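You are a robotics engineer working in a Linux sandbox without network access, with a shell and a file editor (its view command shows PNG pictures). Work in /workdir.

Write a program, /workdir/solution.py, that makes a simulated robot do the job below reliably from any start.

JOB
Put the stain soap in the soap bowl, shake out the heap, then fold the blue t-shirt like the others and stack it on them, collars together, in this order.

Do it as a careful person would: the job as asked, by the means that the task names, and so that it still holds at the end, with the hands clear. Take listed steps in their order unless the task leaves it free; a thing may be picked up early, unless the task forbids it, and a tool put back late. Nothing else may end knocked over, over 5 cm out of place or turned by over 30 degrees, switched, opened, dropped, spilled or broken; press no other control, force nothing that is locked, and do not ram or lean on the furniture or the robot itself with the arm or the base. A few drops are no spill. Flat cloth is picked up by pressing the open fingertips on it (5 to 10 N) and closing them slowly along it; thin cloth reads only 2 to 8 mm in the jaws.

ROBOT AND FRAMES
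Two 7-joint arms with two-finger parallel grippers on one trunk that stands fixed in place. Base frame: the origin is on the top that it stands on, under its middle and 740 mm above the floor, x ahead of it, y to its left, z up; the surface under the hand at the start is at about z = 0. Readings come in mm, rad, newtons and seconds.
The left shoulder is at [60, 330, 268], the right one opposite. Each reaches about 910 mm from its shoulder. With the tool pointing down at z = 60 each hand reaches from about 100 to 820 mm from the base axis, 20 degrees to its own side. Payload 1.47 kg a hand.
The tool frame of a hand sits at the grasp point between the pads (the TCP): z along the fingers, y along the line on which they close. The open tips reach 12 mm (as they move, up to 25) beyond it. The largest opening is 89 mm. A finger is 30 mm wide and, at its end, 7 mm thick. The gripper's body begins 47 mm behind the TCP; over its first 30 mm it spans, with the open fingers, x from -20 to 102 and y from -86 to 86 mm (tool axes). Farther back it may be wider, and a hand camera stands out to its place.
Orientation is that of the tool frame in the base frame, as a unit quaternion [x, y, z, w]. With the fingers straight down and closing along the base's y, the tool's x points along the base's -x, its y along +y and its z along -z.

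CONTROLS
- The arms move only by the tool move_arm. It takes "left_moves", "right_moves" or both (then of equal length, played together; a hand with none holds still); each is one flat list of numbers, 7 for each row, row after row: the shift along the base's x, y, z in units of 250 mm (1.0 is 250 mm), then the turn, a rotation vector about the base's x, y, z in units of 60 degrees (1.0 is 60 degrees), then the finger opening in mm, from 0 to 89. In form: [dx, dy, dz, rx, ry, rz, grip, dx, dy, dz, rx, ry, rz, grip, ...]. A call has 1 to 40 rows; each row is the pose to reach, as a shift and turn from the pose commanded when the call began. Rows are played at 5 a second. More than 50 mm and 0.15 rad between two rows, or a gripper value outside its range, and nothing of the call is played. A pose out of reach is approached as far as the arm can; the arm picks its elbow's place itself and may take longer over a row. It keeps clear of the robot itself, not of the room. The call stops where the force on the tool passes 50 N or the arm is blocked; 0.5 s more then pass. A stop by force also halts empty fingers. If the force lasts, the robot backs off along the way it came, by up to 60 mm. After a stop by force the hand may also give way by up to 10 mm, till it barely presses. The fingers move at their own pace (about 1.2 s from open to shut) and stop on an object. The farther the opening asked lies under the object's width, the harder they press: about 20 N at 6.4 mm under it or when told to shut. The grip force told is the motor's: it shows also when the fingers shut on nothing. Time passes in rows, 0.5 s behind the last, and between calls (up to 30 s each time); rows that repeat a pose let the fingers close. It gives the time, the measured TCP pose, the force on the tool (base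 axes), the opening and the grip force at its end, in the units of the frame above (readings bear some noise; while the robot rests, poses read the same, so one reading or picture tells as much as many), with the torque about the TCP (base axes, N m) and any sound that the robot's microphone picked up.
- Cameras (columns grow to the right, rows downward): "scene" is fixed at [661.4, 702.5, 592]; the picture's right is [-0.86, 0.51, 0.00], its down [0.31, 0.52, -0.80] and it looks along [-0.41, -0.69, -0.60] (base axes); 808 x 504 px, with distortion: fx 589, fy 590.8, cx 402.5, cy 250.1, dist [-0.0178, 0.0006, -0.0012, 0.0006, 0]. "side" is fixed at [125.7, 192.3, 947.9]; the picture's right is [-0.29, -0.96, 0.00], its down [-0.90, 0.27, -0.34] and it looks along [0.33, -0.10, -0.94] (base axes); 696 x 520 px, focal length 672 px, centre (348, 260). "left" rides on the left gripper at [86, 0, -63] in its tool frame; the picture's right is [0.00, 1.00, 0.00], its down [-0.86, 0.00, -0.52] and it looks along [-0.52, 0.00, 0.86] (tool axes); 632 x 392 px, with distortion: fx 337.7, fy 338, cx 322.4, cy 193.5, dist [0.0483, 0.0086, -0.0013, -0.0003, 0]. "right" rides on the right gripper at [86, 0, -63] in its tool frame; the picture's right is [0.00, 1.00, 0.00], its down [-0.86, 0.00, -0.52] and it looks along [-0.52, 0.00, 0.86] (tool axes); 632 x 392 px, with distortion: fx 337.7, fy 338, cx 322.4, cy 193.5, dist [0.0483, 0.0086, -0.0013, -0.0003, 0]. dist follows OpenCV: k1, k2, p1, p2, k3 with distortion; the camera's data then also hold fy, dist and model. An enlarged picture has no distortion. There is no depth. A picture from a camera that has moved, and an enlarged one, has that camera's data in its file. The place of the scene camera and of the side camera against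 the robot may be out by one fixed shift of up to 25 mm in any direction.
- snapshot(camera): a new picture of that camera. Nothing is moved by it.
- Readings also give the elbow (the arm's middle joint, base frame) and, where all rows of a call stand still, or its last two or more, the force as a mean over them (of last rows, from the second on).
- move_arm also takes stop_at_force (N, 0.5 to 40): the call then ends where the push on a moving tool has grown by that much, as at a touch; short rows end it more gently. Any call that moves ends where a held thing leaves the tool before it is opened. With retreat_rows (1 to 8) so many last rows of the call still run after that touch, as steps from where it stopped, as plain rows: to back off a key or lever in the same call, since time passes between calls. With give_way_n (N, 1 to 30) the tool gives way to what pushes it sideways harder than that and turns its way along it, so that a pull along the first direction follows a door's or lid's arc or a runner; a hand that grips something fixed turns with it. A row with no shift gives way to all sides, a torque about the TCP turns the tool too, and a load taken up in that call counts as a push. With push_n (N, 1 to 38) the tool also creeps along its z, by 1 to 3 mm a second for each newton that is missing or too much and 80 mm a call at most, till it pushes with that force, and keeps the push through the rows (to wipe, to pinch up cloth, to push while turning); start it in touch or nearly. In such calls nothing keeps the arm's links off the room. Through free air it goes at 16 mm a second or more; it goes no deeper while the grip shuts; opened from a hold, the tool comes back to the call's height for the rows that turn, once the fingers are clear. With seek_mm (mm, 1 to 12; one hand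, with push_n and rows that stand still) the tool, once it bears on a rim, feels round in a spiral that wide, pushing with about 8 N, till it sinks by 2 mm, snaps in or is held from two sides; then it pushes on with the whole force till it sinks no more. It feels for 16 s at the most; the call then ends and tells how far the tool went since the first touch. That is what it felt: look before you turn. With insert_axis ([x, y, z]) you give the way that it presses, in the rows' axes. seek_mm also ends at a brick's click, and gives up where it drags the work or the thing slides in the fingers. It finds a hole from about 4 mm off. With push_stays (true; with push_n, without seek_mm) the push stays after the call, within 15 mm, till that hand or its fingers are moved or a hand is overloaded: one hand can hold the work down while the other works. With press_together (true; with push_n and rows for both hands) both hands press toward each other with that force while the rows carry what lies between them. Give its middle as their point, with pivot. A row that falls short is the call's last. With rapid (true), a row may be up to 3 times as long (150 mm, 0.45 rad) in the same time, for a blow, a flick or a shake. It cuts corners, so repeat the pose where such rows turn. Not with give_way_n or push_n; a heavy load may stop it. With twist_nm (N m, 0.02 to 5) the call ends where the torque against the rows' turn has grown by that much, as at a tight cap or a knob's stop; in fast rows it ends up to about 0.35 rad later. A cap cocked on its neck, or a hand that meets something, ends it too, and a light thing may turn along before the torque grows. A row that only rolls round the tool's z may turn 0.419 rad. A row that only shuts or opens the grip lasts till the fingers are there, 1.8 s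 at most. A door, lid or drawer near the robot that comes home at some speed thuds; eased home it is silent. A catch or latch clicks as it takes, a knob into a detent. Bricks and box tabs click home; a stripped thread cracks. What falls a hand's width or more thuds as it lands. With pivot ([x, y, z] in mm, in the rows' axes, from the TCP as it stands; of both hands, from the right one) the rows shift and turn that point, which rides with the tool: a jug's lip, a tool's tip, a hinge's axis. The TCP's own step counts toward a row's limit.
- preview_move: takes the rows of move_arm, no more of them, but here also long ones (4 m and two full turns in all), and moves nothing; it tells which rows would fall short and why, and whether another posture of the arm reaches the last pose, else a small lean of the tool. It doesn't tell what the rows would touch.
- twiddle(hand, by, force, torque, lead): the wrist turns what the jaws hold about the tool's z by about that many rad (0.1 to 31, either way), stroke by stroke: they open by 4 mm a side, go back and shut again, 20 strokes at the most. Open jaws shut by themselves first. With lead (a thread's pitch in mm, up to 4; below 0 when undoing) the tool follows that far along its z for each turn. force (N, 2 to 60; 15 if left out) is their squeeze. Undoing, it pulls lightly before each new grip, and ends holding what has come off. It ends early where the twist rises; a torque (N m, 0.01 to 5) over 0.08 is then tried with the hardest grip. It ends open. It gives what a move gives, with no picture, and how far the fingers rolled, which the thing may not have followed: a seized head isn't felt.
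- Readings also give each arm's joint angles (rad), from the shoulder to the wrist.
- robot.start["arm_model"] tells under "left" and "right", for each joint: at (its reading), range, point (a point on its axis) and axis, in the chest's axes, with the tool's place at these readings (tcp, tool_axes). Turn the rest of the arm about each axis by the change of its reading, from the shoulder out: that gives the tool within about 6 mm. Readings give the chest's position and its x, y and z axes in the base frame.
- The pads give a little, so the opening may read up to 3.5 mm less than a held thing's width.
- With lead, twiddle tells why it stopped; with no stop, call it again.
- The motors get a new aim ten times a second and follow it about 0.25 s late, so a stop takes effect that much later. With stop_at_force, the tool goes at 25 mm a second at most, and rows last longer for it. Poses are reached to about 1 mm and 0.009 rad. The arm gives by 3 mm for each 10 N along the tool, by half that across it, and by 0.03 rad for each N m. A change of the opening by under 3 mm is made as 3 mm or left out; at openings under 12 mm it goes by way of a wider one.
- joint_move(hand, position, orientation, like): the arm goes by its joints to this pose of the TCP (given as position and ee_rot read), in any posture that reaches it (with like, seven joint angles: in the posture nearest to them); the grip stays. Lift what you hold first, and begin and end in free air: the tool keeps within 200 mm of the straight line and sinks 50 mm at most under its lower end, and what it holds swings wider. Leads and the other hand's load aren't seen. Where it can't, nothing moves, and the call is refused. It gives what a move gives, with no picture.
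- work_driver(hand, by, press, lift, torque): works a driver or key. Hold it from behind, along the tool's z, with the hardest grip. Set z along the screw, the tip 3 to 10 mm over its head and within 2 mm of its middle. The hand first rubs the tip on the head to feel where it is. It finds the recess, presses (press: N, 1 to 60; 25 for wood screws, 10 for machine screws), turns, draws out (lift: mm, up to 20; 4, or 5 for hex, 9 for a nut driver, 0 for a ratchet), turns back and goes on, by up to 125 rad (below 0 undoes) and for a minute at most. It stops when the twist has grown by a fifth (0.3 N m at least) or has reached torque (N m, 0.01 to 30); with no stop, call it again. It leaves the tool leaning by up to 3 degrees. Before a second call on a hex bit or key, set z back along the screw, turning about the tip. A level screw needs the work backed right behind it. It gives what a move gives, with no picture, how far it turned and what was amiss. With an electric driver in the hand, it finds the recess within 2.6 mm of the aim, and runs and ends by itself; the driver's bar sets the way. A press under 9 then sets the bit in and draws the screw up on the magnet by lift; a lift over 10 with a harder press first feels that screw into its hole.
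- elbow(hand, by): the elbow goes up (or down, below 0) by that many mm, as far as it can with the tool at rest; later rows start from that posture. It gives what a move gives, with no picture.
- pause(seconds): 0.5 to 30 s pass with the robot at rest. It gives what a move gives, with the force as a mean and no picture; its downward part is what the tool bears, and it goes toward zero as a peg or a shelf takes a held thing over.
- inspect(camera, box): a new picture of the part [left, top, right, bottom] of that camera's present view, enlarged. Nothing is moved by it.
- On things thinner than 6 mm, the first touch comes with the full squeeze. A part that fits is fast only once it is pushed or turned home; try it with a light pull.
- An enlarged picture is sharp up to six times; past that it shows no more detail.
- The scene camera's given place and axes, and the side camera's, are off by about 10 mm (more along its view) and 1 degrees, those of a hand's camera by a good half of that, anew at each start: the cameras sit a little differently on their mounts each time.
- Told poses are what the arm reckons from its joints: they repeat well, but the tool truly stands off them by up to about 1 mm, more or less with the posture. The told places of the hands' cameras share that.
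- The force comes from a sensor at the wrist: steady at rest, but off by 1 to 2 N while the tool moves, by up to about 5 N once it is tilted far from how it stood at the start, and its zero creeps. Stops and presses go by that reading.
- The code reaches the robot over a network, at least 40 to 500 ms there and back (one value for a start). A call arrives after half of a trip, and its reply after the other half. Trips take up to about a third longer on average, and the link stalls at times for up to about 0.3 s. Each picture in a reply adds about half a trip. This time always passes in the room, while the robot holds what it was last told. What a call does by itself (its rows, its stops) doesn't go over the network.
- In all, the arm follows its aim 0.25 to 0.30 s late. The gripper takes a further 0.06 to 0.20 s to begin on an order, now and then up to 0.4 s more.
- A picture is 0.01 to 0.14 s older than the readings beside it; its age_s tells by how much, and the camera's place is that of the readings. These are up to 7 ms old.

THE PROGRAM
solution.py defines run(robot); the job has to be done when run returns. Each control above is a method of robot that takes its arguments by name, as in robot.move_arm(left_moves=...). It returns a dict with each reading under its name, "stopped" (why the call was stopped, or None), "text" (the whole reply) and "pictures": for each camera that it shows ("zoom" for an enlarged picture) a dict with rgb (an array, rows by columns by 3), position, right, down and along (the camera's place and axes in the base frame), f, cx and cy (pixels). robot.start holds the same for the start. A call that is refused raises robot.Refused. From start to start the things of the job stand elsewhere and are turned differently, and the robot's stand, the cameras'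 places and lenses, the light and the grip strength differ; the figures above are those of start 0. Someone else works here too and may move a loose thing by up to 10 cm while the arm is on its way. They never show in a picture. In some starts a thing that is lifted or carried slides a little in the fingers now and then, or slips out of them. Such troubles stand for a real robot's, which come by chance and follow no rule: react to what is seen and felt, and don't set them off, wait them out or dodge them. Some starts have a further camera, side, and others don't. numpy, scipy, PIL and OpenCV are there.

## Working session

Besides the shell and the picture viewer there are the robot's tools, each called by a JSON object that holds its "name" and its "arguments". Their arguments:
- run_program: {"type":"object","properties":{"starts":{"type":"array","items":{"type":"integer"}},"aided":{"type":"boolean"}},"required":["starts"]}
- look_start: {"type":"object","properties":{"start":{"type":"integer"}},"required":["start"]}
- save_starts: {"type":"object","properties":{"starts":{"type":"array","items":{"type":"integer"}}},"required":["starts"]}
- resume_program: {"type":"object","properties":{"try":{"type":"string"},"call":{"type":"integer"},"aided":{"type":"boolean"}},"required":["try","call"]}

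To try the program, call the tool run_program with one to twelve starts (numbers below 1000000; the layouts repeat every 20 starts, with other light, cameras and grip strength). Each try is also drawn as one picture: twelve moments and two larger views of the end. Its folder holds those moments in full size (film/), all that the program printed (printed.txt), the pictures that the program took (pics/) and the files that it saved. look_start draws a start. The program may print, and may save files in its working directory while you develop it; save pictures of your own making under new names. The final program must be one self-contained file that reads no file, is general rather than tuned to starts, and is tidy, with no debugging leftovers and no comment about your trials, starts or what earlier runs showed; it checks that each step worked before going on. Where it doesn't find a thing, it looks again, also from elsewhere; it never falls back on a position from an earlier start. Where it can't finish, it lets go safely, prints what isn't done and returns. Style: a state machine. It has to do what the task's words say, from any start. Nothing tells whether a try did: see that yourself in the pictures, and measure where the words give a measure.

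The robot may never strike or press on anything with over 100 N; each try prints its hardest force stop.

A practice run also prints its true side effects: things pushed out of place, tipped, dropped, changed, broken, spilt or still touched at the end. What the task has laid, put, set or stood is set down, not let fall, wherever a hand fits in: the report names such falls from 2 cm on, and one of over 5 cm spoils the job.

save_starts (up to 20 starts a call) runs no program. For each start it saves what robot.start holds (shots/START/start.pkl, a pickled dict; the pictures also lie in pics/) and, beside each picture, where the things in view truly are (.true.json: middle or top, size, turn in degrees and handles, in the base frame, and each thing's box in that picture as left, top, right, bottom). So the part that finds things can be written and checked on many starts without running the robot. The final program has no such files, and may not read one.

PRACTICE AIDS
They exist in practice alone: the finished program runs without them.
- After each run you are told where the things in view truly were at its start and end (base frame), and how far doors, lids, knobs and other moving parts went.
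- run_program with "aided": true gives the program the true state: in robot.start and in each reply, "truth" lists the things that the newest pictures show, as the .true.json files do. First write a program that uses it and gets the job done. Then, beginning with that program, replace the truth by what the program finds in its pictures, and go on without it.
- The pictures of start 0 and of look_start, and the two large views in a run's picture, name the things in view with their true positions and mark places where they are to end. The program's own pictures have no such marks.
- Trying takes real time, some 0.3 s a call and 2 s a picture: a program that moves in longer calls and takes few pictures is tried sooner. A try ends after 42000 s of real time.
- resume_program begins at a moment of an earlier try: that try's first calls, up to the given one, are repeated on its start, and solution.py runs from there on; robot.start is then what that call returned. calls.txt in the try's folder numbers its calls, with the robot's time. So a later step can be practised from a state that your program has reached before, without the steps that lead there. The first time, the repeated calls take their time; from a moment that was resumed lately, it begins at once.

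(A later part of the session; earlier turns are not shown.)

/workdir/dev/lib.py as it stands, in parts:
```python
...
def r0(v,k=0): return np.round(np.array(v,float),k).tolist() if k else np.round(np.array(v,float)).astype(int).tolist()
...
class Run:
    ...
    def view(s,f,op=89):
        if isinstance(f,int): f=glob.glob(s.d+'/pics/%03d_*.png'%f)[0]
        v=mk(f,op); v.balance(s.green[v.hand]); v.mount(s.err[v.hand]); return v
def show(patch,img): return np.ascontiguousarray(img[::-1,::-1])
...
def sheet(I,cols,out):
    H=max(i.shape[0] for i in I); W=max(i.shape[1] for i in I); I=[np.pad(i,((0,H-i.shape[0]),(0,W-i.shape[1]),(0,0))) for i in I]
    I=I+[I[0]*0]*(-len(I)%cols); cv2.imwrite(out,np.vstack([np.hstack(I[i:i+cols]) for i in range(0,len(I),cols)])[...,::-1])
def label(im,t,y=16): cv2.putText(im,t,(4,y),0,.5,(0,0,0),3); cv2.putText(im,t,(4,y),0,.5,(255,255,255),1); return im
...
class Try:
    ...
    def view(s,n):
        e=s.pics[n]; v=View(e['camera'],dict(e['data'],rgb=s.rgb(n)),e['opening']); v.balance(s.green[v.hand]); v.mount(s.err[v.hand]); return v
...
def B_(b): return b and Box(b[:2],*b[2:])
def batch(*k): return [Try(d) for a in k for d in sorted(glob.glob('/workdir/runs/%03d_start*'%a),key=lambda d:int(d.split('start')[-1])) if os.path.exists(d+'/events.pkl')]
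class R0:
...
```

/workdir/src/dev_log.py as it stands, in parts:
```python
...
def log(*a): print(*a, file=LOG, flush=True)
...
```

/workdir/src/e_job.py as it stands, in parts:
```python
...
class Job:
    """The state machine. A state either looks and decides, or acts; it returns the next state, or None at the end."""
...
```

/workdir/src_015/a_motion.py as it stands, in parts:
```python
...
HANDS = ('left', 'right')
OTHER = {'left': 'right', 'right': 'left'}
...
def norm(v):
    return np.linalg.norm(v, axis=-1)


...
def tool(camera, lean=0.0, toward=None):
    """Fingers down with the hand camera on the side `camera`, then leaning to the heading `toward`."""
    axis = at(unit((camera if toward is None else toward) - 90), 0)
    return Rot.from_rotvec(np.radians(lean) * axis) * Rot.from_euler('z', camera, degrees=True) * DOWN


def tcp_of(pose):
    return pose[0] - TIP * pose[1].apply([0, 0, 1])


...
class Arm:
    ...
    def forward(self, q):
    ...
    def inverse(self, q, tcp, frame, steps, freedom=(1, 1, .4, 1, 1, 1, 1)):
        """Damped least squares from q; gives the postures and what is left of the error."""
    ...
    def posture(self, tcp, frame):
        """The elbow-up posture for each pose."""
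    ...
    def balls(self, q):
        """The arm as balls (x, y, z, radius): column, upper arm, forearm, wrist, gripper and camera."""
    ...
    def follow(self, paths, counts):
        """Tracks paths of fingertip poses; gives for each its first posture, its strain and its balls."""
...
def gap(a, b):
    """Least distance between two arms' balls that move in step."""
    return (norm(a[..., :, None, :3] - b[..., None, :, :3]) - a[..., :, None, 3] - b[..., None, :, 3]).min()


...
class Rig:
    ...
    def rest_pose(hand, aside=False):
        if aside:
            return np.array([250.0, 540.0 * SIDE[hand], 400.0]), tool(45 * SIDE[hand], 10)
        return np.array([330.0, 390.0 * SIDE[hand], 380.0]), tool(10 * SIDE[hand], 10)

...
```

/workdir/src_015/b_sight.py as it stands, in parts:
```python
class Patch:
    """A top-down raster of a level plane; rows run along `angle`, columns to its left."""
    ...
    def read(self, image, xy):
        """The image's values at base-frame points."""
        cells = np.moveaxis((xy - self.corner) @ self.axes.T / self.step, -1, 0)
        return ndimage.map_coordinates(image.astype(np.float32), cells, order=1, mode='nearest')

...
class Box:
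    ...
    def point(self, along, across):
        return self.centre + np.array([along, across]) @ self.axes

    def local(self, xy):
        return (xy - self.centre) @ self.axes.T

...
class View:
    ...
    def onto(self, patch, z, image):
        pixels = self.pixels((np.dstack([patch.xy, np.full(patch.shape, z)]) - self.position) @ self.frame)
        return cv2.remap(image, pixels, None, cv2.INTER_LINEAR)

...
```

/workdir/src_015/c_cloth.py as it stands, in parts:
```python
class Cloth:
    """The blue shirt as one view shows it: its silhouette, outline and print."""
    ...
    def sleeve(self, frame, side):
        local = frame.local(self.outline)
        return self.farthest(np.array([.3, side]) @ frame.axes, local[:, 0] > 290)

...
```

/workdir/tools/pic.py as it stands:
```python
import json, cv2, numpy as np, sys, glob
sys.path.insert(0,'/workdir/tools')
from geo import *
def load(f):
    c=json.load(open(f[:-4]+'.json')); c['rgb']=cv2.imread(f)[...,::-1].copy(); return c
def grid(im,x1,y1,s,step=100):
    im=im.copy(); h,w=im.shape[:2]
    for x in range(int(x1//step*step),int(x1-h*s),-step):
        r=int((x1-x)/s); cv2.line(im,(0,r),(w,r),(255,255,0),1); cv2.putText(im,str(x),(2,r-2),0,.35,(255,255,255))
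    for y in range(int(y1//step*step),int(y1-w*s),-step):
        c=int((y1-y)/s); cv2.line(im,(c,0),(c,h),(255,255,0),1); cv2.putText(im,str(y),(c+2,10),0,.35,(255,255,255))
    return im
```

View /workdir/view/a.png

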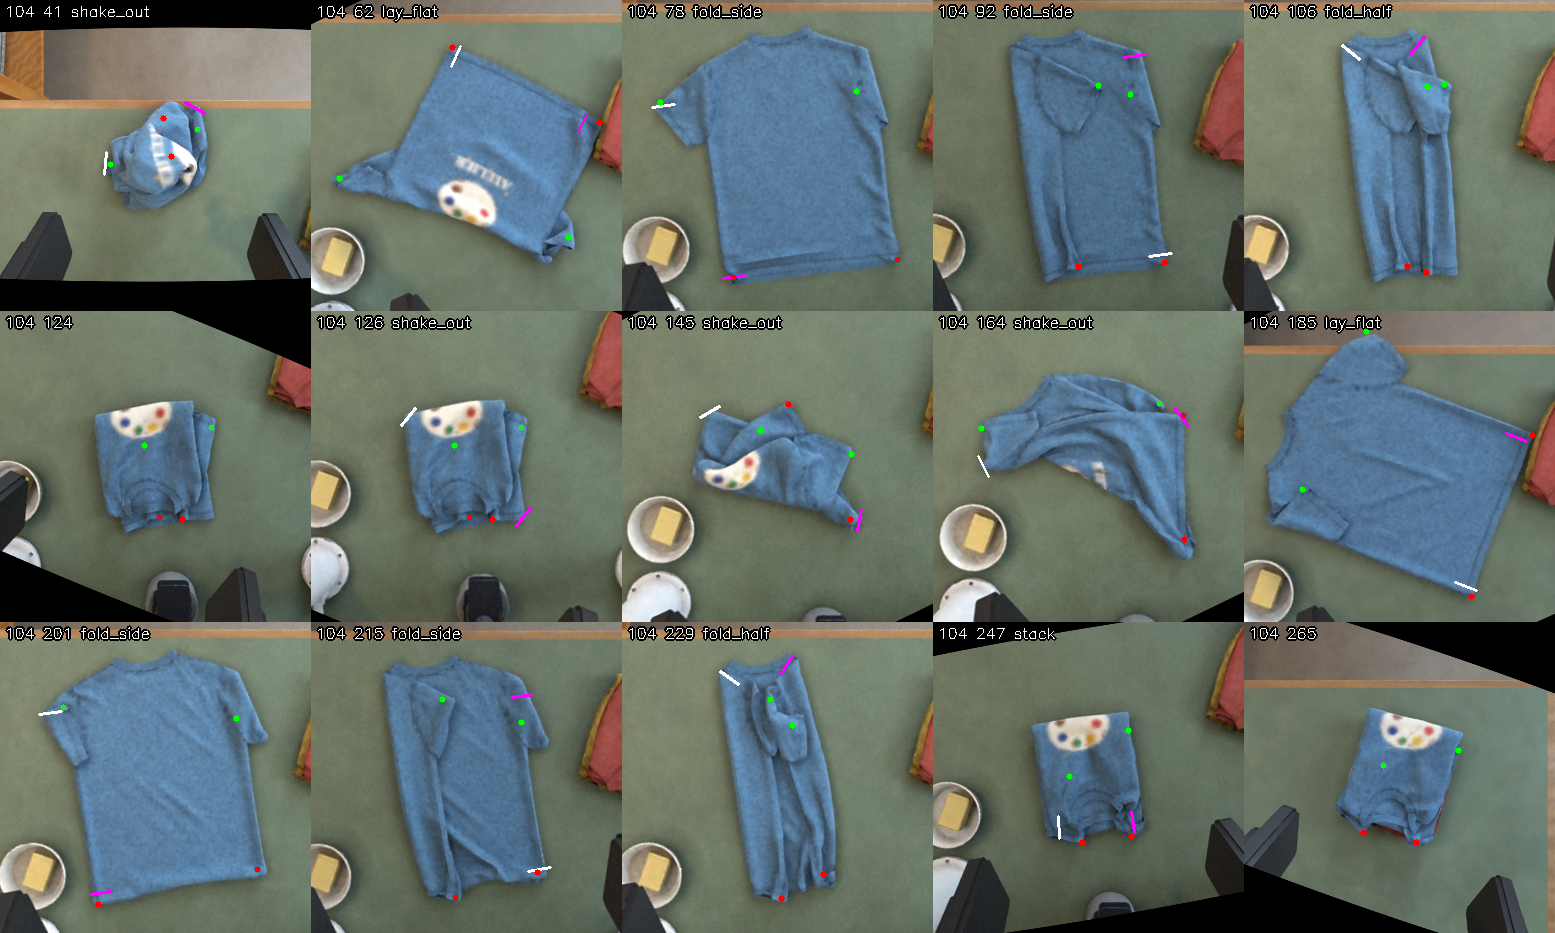

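```bash
cd /workdir && cat dev/strips.py; cat > dev/flats.py <<'E'
exec(open('/workdir/dev/lib.py').read())
I=[]
for T in batch(*map(int,sys.argv[1:])):
    L=T.looks
    for i,e in enumerate(L):
        nxt=L[i+1]['n'] if i+1<len(L) else 1e9
        tk=[k for k in T.takes if e['n']<=k['n']<nxt][:1]
        if not tk: continue
        if (tk[0]['state']=='fold_side' and e['state']=='size_up') or tk[0]['state']=='fold_half':
            v=T.view(e['n']); c=Cloth(v,T.table,e['z']); fr=B_(L[i+1]['frame']) if i+1<len(L) else B_(e['frame'])
            flat=tk[0]['state']=='fold_side'
            q=Patch(fr.point(240,0),(280,300 if flat else 140),2.6,fr.angle); im=show(q,v.onto(q,e['z'],v.rgb))
            if flat:
                s=[int(fr.local(c.sleeve(fr,k))[1]) for k in (1,-1)]; I.append([label(im,'%s %s'%(T.name,s))])
            else: I[-1].append(im)
I=[np.hstack(i[:2]) for i in I]; print(len(I))
sheet(I,5,'/workdir/view/a.png')
E
python dev/flats.py 15 16 17
```

```text
exec(open('/workdir/dev/lib.py').read())
I=[]
for a in sys.argv[1:]:
    T=Try(a); L=[e for e in T.looks if e['state']=='check_sides']
    if len(L)<2: continue
    f=B_(L[1]['frame']); st=np.array([25,60,120,200,280,340,400,430.]); print(T.name)
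    e0=[e for e in T.looks if e['n']<L[0]['n']][-1]
    for e in [e0]+L[:2]:
        v=T.view(e['n']); c=Cloth(v,T.table,e['z']); E=c.edges(f,st); t=T.truth(e['n'])
        print('   L',r0(E[1]),'R',r0(E[-1]),'own',t and r0(f.local(np.array(t['own_corners'])[:,:2])),'neck',r0(f.local(c.neck(f))))
        q=Patch(f.point(240,0),(275,275),1.7,f.angle); im=show(q,v.onto(q,6,v.rgb)); drawbox(im,q,Box(f.point(245,0),f.angle,490,2*HALF_WIDTH))
        for x in [k for k in T.takes if k['n']>=e['n']][:1]:
            for h,p in x['paths'].items():
                d=Rot.from_quat(p[1][1]).apply([0,1,0])[:2]*22
                cv2.line(im,*[tuple(px(q,p[1][0][:2]+s*d).tolist()) for s in(1,-1)],(255,255,255) if h=='left' else (255,0,255),2)
        I.append(label(im,'%s %d'%(T.name,e['n'])))
sheet(I,6,'/workdir/view/a.png')
25
```

View /workdir/view/a.png

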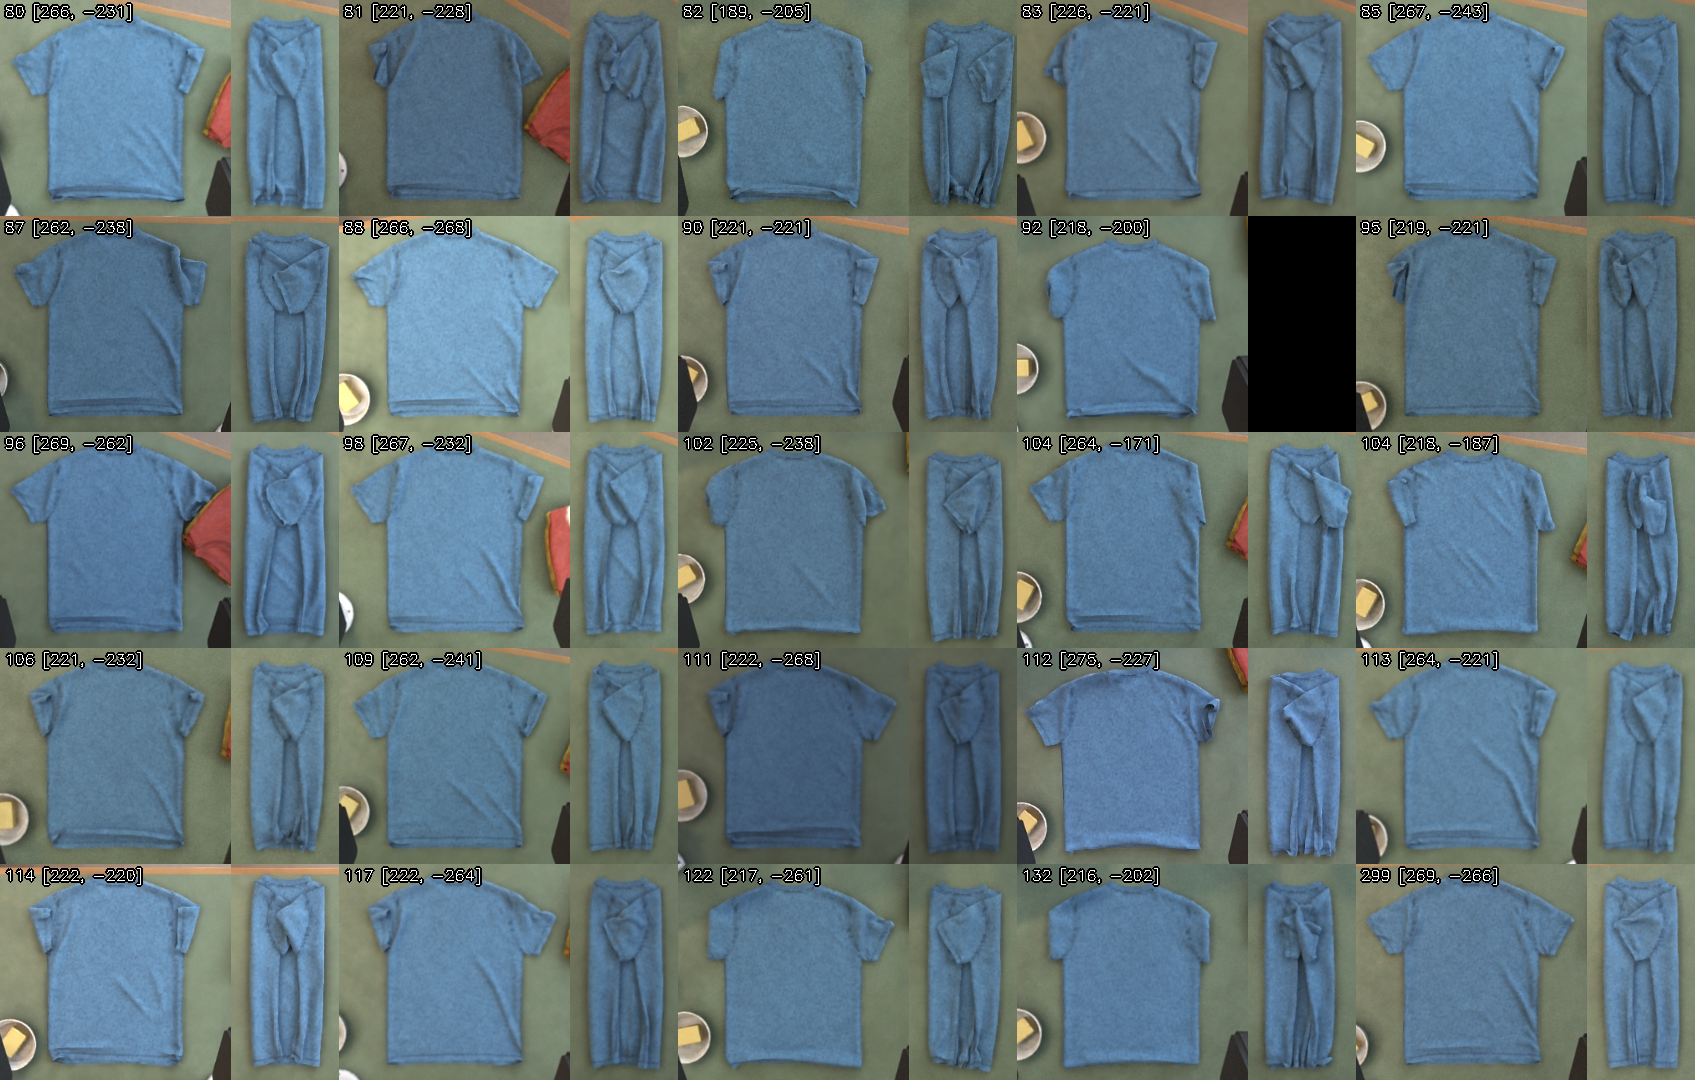

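```bash
cd /workdir && sed -n 22,36p runs/017_start104/log.txt | cut -c1-400; grep -l "STATE fetch" runs/*/log.txt; grep -c "would meet" runs/01[5-7]*/log.txt | grep -v ":0"; head -5 runs/017_start104/calls.txt | cut -c1-400; cat tools/fake.py | head -70
```

```text
  21 snapshot t 0.0 real 2 right  {'own_corners': [[662, 79, 2], [586, 63, 1], [569, 185, 1], [640, 11, 3]], 'neck': [491, 141, 2], 'lies_open': 0.17, 'top_z': 128.0}
  22 joint_move t 29.6 real 7   R [326, -390, 404] 88.8 [-0.2, 0.2, 0.1]   | q [-0.2, -0.8, -0.0, 2.2, 0.0, 1.5, -0.1]
found bowl [210.60249329 319.58587646] soap [449.1, -125.8, 160.6, 67.7, 45.2] pile [477.5, -320.9, -18.8, 227.6, 205.3] table [300.0, -76.0, 90.0, 1172.0, 780.0]
STATE put_soap n 22 t 29.6 real 128 20:09:32
  23 move_arm t 33.5 real 13 1  R [326, -390, 404] 72.0 [0.1, 0.3, 0.0]   | q [-0.2, -0.8, -0.0, 2.2, 0.0, 1.5, -0.1]
  24 joint_move t 36.2 real 11   R [500, -145, 209] 72.0 [0.3, -0.4, -0.5]   | q [0.3, 0.2, 0.1, 1.8, 0.2, 1.3, 0.6]
  25 snapshot t 0.0 real 2 right  {'own_corners': [[662, 79, 2], [586, 63, 1], [569, 185, 1], [640, 11, 3]], 'neck': [491, 141, 2], 'lies_open': 0.17, 'top_z': 128.0}
  26 move_arm t 38.0 real 6 4  R [462, -132, 76] 72.0 [0.5, -0.2, 0.1]   | q [0.4, 0.3, 0.0, 2.1, 0.2, 0.9, 0.6]
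  27 snapshot t 0.0 real 2 right  {'own_corners': [[662, 79, 2], [586, 63, 1], [569, 185, 1], [640, 11, 3]], 'neck': [491, 141, 2], 'lies_open': 0.17, 'top_z': 128.0}
  28 move_arm t 41.5 real 11 1 {'stop_at_force': 8} R [451, -127, 31] 72.0 [0.3, -0.3, -0.3]   | q [0.4, 0.4, 0.0, 2.2, 0.2, 0.8, 0.6]
  29 move_arm t 43.2 real 8 1  R [451, -127, 31] 44.9 [0.3, -0.2, -0.1]   | q [0.4, 0.4, 0.0, 2.2, 0.2, 0.8, 0.6]
  30 move_arm t 45.6 real 12 9  R [335, 95, 133] 44.9 [0.5, -0.4, -1.3]   | q [0.7, 0.3, 0.3, 2.0, 0.2, 1.0, 1.1]
  31 move_arm t 47.3 real 7 5  R [259, 294, 182] 44.9 [0.8, -0.6, -1.3]  ['right hand out of reach, approached as far as the arm can: row 5 (row 5: the arm would meet the other arm; short by 10.0 mm and 0.0 rad)'] | q [1.0, 0.7, 0.3, 1.2, 0.1, 1.3, 1.5]
  32 snapshot t 0.0 real 2 right  {'own_corners': [[662, 79, 2], [586, 63, 1], [569, 185, 1], [640, 11, 3]], 'neck': [491, 141, 2], 'lies_open': 0.17, 'top_z': 128.0}
  33 move_arm t 49.6 real 9 3  R [230, 303, 72] 44.9 [0.2, -0.4, -1.2]   | q [1.0, 0.8, 0.3, 1.3, 0.1, 1.0, 1.5]
runs/015_start81/log.txt
runs/015_start87/log.txt
runs/015_start90/log.txt
runs/017_start104/log.txt
runs/015_start87/log.txt:1
runs/017_start104/log.txt:1
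runs/017_start132/log.txt:2
1 0.1 s snapshot
2 0.4 s snapshot
3 4.3 s joint_move
4 7.9 s joint_move
5 9.4 s joint_move
"""Kinematics-only stand-in for the robot, to catch code errors and unreachable poses."""
import pickle, json, glob, numpy as np, cv2, sys
from scipy.spatial.transform import Rotation as Rot
exec(open('/workdir/dev/kin.py').read())
class Fake:
    class Refused(Exception): pass
    def __init__(s, n):
        s.start = pickle.load(open(f'/workdir/shots/{n%20}/start.pkl', 'rb')); T = {}
        for f in glob.glob(f'/workdir/shots/{n%20}/pics/*.true.json'):
            for t in json.load(open(f))['things']: T[t['name']] = t
        s.start['truth'] = list(T.values()); s.st = dict(s.start); s.t = 0
        s.C = {h: Chain(s.start['arm_model'][h], np.array(s.start['chest position'])) for h in ('left', 'right')}
        s.q = {h: s.C[h].at.copy() for h in s.C}
    def rep(s):
        for h in s.C:
            p, R = s.C[h].fk(s.q[h])[:2]; s.st[h + '_position'] = p.tolist(); s.st[h + '_ee_rot'] = Rot.from_matrix(R).as_quat().tolist(); s.st[h + '_joint angles'] = s.q[h].tolist()
        s.st['time_s'] = round(s.t, 1); s.st['text'] = ''
        return dict(s.st)
    def joint_move(s, hand, position, orientation, like):
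        s.q[hand], e, a = s.C[hand].ik(like, np.array(position), Rot.from_quat(orientation).as_matrix(), 100); s.t += 4
        return s.rep()
    def balls(s, h):
        t, R, P, A = s.C[h].fk(s.q[h]); out = []
        def seg(a, b, r, n): out.extend(np.r_[a + (b - a) * k, r] for k in np.linspace(0, 1, n))
        seg(P[0] - [0, 0, 230], P[0], 60, 4); seg(P[0], P[2], 62, 6); seg(P[3], P[4], 55, 8); seg(P[4], P[6], 50, 3); seg(P[6], t - 75 * R[:, 2], 46, 3)
        seg(t - 62 * R[:, 2] - 55 * R[:, 1], t - 62 * R[:, 2] + 55 * R[:, 1], 28, 4); seg(t - 30 * R[:, 2], t + 10 * R[:, 2], 18, 3); seg(t + R @ [86, 0, -70], t + R @ [86, 0, -70], 24, 1)
        return np.array(out)
    def move_arm(s, left_moves=None, right_moves=None, rapid=False, **kw):
        M = {h: np.array(m).reshape(-1, 7) for h, m in (('left', left_moves), ('right', right_moves)) if m is not None}
        Z = {h: s.C[h].fk(s.q[h])[:2] for h in M}; prev = {h: (np.zeros(3), Rot.identity()) for h in M}
        n = len(list(M.values())[0]); s.calls = getattr(s, 'calls', 0) + 1
        for i in range(n):
            for h in M:
                r = M[h][i]; p0, R0 = Z[h]; pp, pr = prev[h]
                dR = Rot.from_rotvec(r[3:6] * np.pi / 3); k = 3 if rapid else 1
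                assert np.linalg.norm(r[:3] * 250 - pp) <= 50 * k and (dR * pr.inv()).magnitude() <= .15 * k
                pp = r[:3] * 250; prev[h] = pp, dR; q0 = s.q[h]
                s.q[h], e, a = s.C[h].ik(s.q[h], p0 + pp, dR.as_matrix() @ R0)
                if e > 2 or a > .02 or np.abs(s.q[h] - q0).max() > .9: print('   !! ', s.calls, h, 'row', i, (p0 + pp).round(), round(e), round(a, 2), s.q[h].round(2))
                s.st[h + '_opening'] = r[6]
            a, b = s.balls('left'), s.balls('right')
            D = np.linalg.norm(a[:, None, :3] - b[None, :, :3], axis=2) - a[:, None, 3] - b[None, :, 3]
            if D.min() < 25: print('   near', s.calls, i, D.min().round(), np.unravel_index(D.argmin(), D.shape))
            for h, x in (('left', a), ('right', b)):
                z = (x[4:24, 2] - x[4:24, 3])
                if z.min() < 50: print('   low', s.calls, h, i, z.min().round(), z.argmin() + 4)
        s.t += n * .2 + .6
        return s.rep()
    def snapshot(s, camera): return s.start
    def pause(s, seconds): s.t += seconds; return s.rep()
```

```bash
cd /workdir && cat > dev/t_gap.py <<'E'
exec(open('/workdir/dev/lib.py').read())
J=Job(R0(4)); rig=J.rig; A=rig.arms
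def post(h,p): return A[h].posture(tcp_of(p)[None],p[1].as_matrix()[None])[0][0]
def dd(a,b):
    d=norm(a[:,None,:3]-b[None,:,:3])-a[:,None,3]-b[None,:,3]; return r0(d.min()),np.unravel_index(d.argmin(),d.shape)
qr=np.array([1.0,.7,.3,1.2,.1,1.3,1.5]); qr,_=A['right'].inverse(qr[None],np.array([[259,294,182.]]),A['right'].forward(qr[None])[1],10)
for name,p in (('rest',rig.rest_pose('left')),('aside',rig.rest_pose('left',True)),('high',(np.array([200,600,450.]),tool(62,10))),('far',(np.array([130,620,420.]),tool(75,10)))):
    q=post('left',p); print(name,r0(q,2),dd(A['left'].balls(q[None])[0],A['right'].balls(qr)[0]), r0(A['left'].follow([[p]],[])[1],1))
print(r0(A['left'].balls(post('left',rig.rest_pose('left'))[None])[0])); print(r0(A['right'].balls(qr)[0]))
# all joint moves of the logs
out=[]
for f in sorted(glob.glob('/workdir/runs/01[5-7]_start*/log.txt')):
    st=R0(int(f.split('start')[-1].split('/')[0])%20).start; Q={h:np.array(st[h+'_joint angles']) for h in HANDS}
    for l in open(f):
        if '| q' not in l: continue
        hs=[{'L':'left','R':'right'}[k] for k in re.findall(r' ([LR]) \[',l)]; qs=[np.array(json.loads(x)) for x in re.findall(r'\[[^\]]*\]',l.split('| q')[1])]
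        if 'joint_move' in l:
            h=hs[0]; w=A[h].balls(np.linspace(Q[h],qs[0],13)); o=A[OTHER[h]].balls(Q[OTHER[h]][None])
            g=[gap(w[i:i+1],o) for i in range(13)]; out.append((r0(min(g[1:])),r0(g[0]),r0(g[-1]),f.split('/')[-2],l.split()[0],h))
        for h,q in zip(hs,qs): Q[h]=q
for o in sorted(out)[:22]: print(o)
print(len(out))
E
python dev/t_gap.py; for n in 81 87 90; do grep -A14 "STATE fetch" runs/015_start$n/log.txt | cut -c1-170; echo; done
```

```text
rest [-0.23, -0.8, -0.0, 2.23, 0.01, 1.53, -0.05] (46, (np.int64(21), np.int64(16))) [0.0]
aside [-0.84, -0.75, -0.0, 2.15, 0.01, 1.57, -0.06] (88, (np.int64(2), np.int64(24))) [0.0]
high [-1.09, -0.62, -0.0, 1.92, 0.0, 1.67, -0.01] (88, (np.int64(2), np.int64(24))) [0.0]
far [-1.34, -0.68, -0.0, 2.05, 0.01, 1.6, -0.03] (88, (np.int64(2), np.int64(24))) [0.0]
[[60, 330, 38, 95], [60, 330, 115, 95], [60, 330, 191, 95], [60, 330, 268, 95], [60, 330, 268, 60], [9, 318, 319, 60], [-43, 306, 370, 60], [-94, 294, 421, 60], [-145, 283, 472, 60], [-109, 291, 510, 55], [-45, 306, 534, 55], [19, 320, 559, 55], [83, 335, 584, 55], [147, 350, 609, 55], [211, 365, 633, 55], [214, 366, 614, 50], [295, 384, 581, 50], [300, 385, 551, 44], [311, 387, 487, 44], [309, 429, 458, 26], [316, 388, 458, 26], [324, 346, 458, 26], [397, 402, 488, 24], [323, 389, 418, 20], [326, 389, 404, 20]]
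[[60, -330, 38, 95], [60, -330, 115, 95], [60, -330, 191, 95], [60, -330, 268, 95], [60, -330, 268, 60], [88, -287, 321, 60], [116, -245, 373, 60], [144, -202, 426, 60], [172, -159, 478, 60], [179, -121, 443, 55], [203, -55, 439, 55], [227, 11, 435, 55], [251, 77, 431, 55], [276, 142, 426, 55], [300, 208, 422, 55], [294, 209, 403, 50], [309, 283, 354, 50], [301, 285, 326, 44], [283, 289, 263, 44], [286, 331, 234, 26], [274, 291, 235, 26], [262, 250, 236, 26], [357, 266, 225, 24], [263, 293, 196, 20], [259, 294, 182, 20]]
(-31, 101, 27, '017_start122', '162', 'right')
(-25, 19, 470, '017_start102', '173', 'left')
(-22, 106, 40, '016_start2', '25', 'right')
(-22, 106, 40, '016_start82', '25', 'right')
(-21, -22, -14, '017_start132', '138', 'left')
(-20, 91, 27, '017_start112', '144', 'right')
(-10, 22, 470, '015_start92', '90', 'left')
(-5, 388, -5, '017_start111', '110', 'right')
(-4, -14, 470, '017_start132', '139', 'left')
(0, 16, 470, '015_start82', '90', 'left')
(5, 470, 5, '015_start80', '111', 'right')
(7, 41, 7, '015_start83', '108', 'right')
(7, 63, 470, '015_start82', '148', 'left')
(9, 9, 9, '017_start117', '96', 'left')
(9, 60, 9, '015_start92', '114', 'right')
(9, 456, 9, '017_start117', '95', 'right')
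(10, 42, 470, '015_start92', '122', 'left')
(10, 139, 16, '017_start122', '144', 'left')
(11, 11, 11, '015_start80', '83', 'left')
(11, 456, 11, '015_start80', '82', 'right')
(13, 46, 470, '015_start92', '106', 'left')
(17, 24, 470, '015_start82', '106', 'left')
1605
STATE fetch n 139 t 334.2 real 5949 19:23:37
  140 joint_move t 337.4 real 6   R [326, -388, 404] 88.8 [-0.3, 0.5, 0.2]   | q [-0.2, -0.8, -0.0, 2.2, 0.0, 1.5, -0.0]
  141 move_arm t 338.8 real 4 1  L [326, 389, 404] 45.2 [0.2, -0.3, -0.1]   | q [-0.2, -0.8, -0.0, 2.2, 0.0, 1.5, -0.0]
  142 joint_move t 341.1 real 5   L [446, -88, 234] 45.2 [0.1, -0.1, 0.1]   | q [0.7, 0.1, 0.2, 2.0, -0.0, 0.7, 0.0]
  preview every row is in reach
take cost 34.4 {'left': ([452, -94, 45], -47, 20, '->', [402, 212, 27], [], '')}
  144 move_arm t 342.8 real 6 3  L [447, -88, 117] 45.2 [0.0, -0.3, 0.2]   | q [0.7, 0.3, 0.1, 2.2, -0.1, 0.4, 0.1]
  145 move_arm t 348.8 real 168 16 {'push_n': 7} L [460, -99, 76] 5.6 [-0.4, 2.3, 6.7]   | q [0.7, 0.4, 0.1, 2.1, -0.1, 0.3, 0.1]
  146 move_arm t 357.8 real 344 40  L [395, 214, 47] 5.2 [0.4, 0.1, 2.0]   | q [0.4, -0.1, -0.1, 2.8, -0.0, 0.2, 0.0]
  147 snapshot t 0.0 real 16 scene held {'own_corners': [[417, 74, 2], [385, 210, 10], [431, 239, 1], [518, 162, 32]], 'neck': [388, 175, 27], 'lies_open': 0.17, 'top_z':
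  148 snapshot t 0.0 real 23 left held {'own_corners': [[417, 74, 2], [385, 211, 10], [431, 239, 1], [518, 162, 32]], 'neck': [388, 175, 27], 'lies_open': 0.17, 'top_z': 
  149 move_arm t 361.6 real 104 7  L [395, 214, 155] 30.0 [0.2, 0.2, 0.6]   | q [0.4, -0.4, -0.1, 2.7, -0.0, 0.7, 0.0]
STATE survey n 149 t 361.6 real 6626 19:34:54
  150 joint_move t 363.7 real 14   L [326, 389, 404] 30.0 [-0.1, -0.4, 0.1]   | q [-0.2, -0.8, -0.0, 2.2, 0.0, 1.5, -0.0]
  151 move_arm t 365.7 real 4 1  L [326, 389, 404] 88.8 [-0.1, -0.1, 0.2]   | q [-0.2, -0.8, -0.0, 2.2, 0.0, 1.5, -0.0]

STATE fetch n 156 t 355.4 real 5705 19:19:31
  157 move_arm t 357.6 real 7 1  R [390, -486, 421] 45.1 [0.1, -0.2, 0.1]   | q [-0.7, -0.6, -0.0, 2.2, 0.5, 1.3, -1.1]
  158 joint_move t 359.9 real 8   R [487, -383, 234] 45.1 [0.1, 0.0, -0.2]   | q [-0.2, 0.1, 0.0, 1.9, -0.0, 1.4, 0.0]
  preview every row is in reach
take cost 35.7 {'right': ([481, -382, 44], -7, 15, '->', [400, -60, 27], [], '')}
  160 move_arm t 361.5 real 5 3  R [487, -383, 116] 45.1 [0.1, -0.2, 0.1]   | q [-0.1, 0.2, 0.0, 2.1, -0.0, 1.1, 0.0]
  161 move_arm t 366.8 real 213 16 {'push_n': 7} R [477, -382, 78] 7.7 [0.6, -1.0, 6.8]   | q [-0.1, 0.3, 0.0, 2.2, -0.0, 1.0, 0.0]
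  162 move_arm t 372.0 real 140 21  R [512, -192, 535] 7.3 [-0.1, -0.3, -0.5]   | q [0.0, -0.4, 0.2, 1.8, 0.1, 1.1, -0.0]
  163 move_arm t 376.8 real 165 20  R [394, -61, 48] 7.3 [0.4, -0.4, 3.1]   | q [0.2, 0.2, 0.4, 2.5, -0.3, 0.3, 0.4]
  164 snapshot t 0.0 real 10 scene held {'own_corners': [[510, -33, 1], [532, -23, 14], [446, -23, 1], [518, -132, 1]], 'neck': [408, -89, 2], 'lies_open': 0.17, 'top_z':
  165 snapshot t 0.0 real 13 right held {'own_corners': [[510, -33, 1], [532, -23, 14], [446, -23, 1], [518, -132, 1]], 'neck': [408, -89, 2], 'lies_open': 0.17, 'top_z':
  166 move_arm t 380.5 real 106 7  R [394, -61, 155] 31.8 [0.0, -0.1, 0.2]   | q [0.2, -0.2, 0.5, 2.5, 0.1, 0.6, 0.1]
STATE survey n 166 t 380.5 real 6375 19:30:41
  167 joint_move t 382.4 real 14   R [326, -389, 404] 31.8 [0.2, -0.1, 0.0]   | q [-0.2, -0.8, -0.0, 2.2, 0.0, 1.5, -0.0]
  168 move_arm t 384.1 real 5 1  L [326, 389, 404] 88.5 [0.3, 0.2, 0.2]   | q [-0.2, -0.8, -0.0, 2.2, 0.0, 1.5, -0.0]

STATE fetch n 140 t 347.4 real 5825 19:21:31
  141 move_arm t 350.1 real 9 1  R [443, -390, 422] 45.6 [0.6, -0.1, 0.3]   | q [-0.2, -0.7, -0.0, 2.3, 0.2, 1.0, -0.4]
  142 joint_move t 352.1 real 9   R [468, -320, 235] 45.6 [0.3, -0.1, 0.0]   | q [-0.0, 0.0, 0.1, 2.0, -0.0, 1.4, 0.0]
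  preview every row is in reach
take cost 34.8 {'right': ([461, -320, 44], 1, 15, '->', [418, -16, 27], [], '')}
  144 move_arm t 354.1 real 6 3  R [468, -320, 117] 45.6 [0.2, -0.4, -0.1]   | q [-0.0, 0.1, 0.0, 2.2, -0.0, 1.1, 0.0]
  145 move_arm t 359.4 real 144 16 {'push_n': 7} R [457, -320, 78] 8.8 [-0.3, -0.3, 8.4]   | q [-0.0, 0.2, 0.0, 2.2, -0.0, 1.0, 0.0]
  146 move_arm t 365.4 real 223 21  R [508, -144, 535] 8.0 [0.6, -0.1, -0.1]   | q [0.1, -0.4, 0.2, 1.8, 0.1, 1.1, 0.0]
  147 move_arm t 370.5 real 177 21  R [413, -18, 48] 8.0 [0.6, 0.0, 0.8]   | q [0.3, 0.3, 0.4, 2.4, -0.3, 0.3, 0.4]
  148 snapshot t 0.0 real 19 scene held {'own_corners': [[598, 50, 2], [518, 33, 1], [454, -8, 29], [546, -31, 2]], 'neck': [425, -54, 9], 'lies_open': 0.18, 'top_z': 77.
  149 snapshot t 0.0 real 27 right held {'own_corners': [[598, 50, 2], [518, 33, 1], [454, -8, 29], [546, -31, 2]], 'neck': [425, -54, 9], 'lies_open': 0.18, 'top_z': 77.
  150 move_arm t 375.6 real 118 7  R [413, -19, 155] 33.2 [0.5, 0.1, 0.1]   | q [0.3, -0.0, 0.5, 2.3, -0.0, 0.6, 0.2]
STATE survey n 150 t 375.6 real 6559 19:33:45
  151 joint_move t 377.7 real 9   R [326, -390, 403] 33.2 [0.4, 0.3, 0.1]   | q [-0.2, -0.8, 0.0, 2.2, 0.0, 1.5, -0.1]
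  152 move_arm t 379.7 real 7 1  L [326, 389, 404] 88.8 [0.3, 0.0, 0.1]   | q [-0.2, -0.8, -0.0, 2.2, 0.0, 1.5, -0.0]
```

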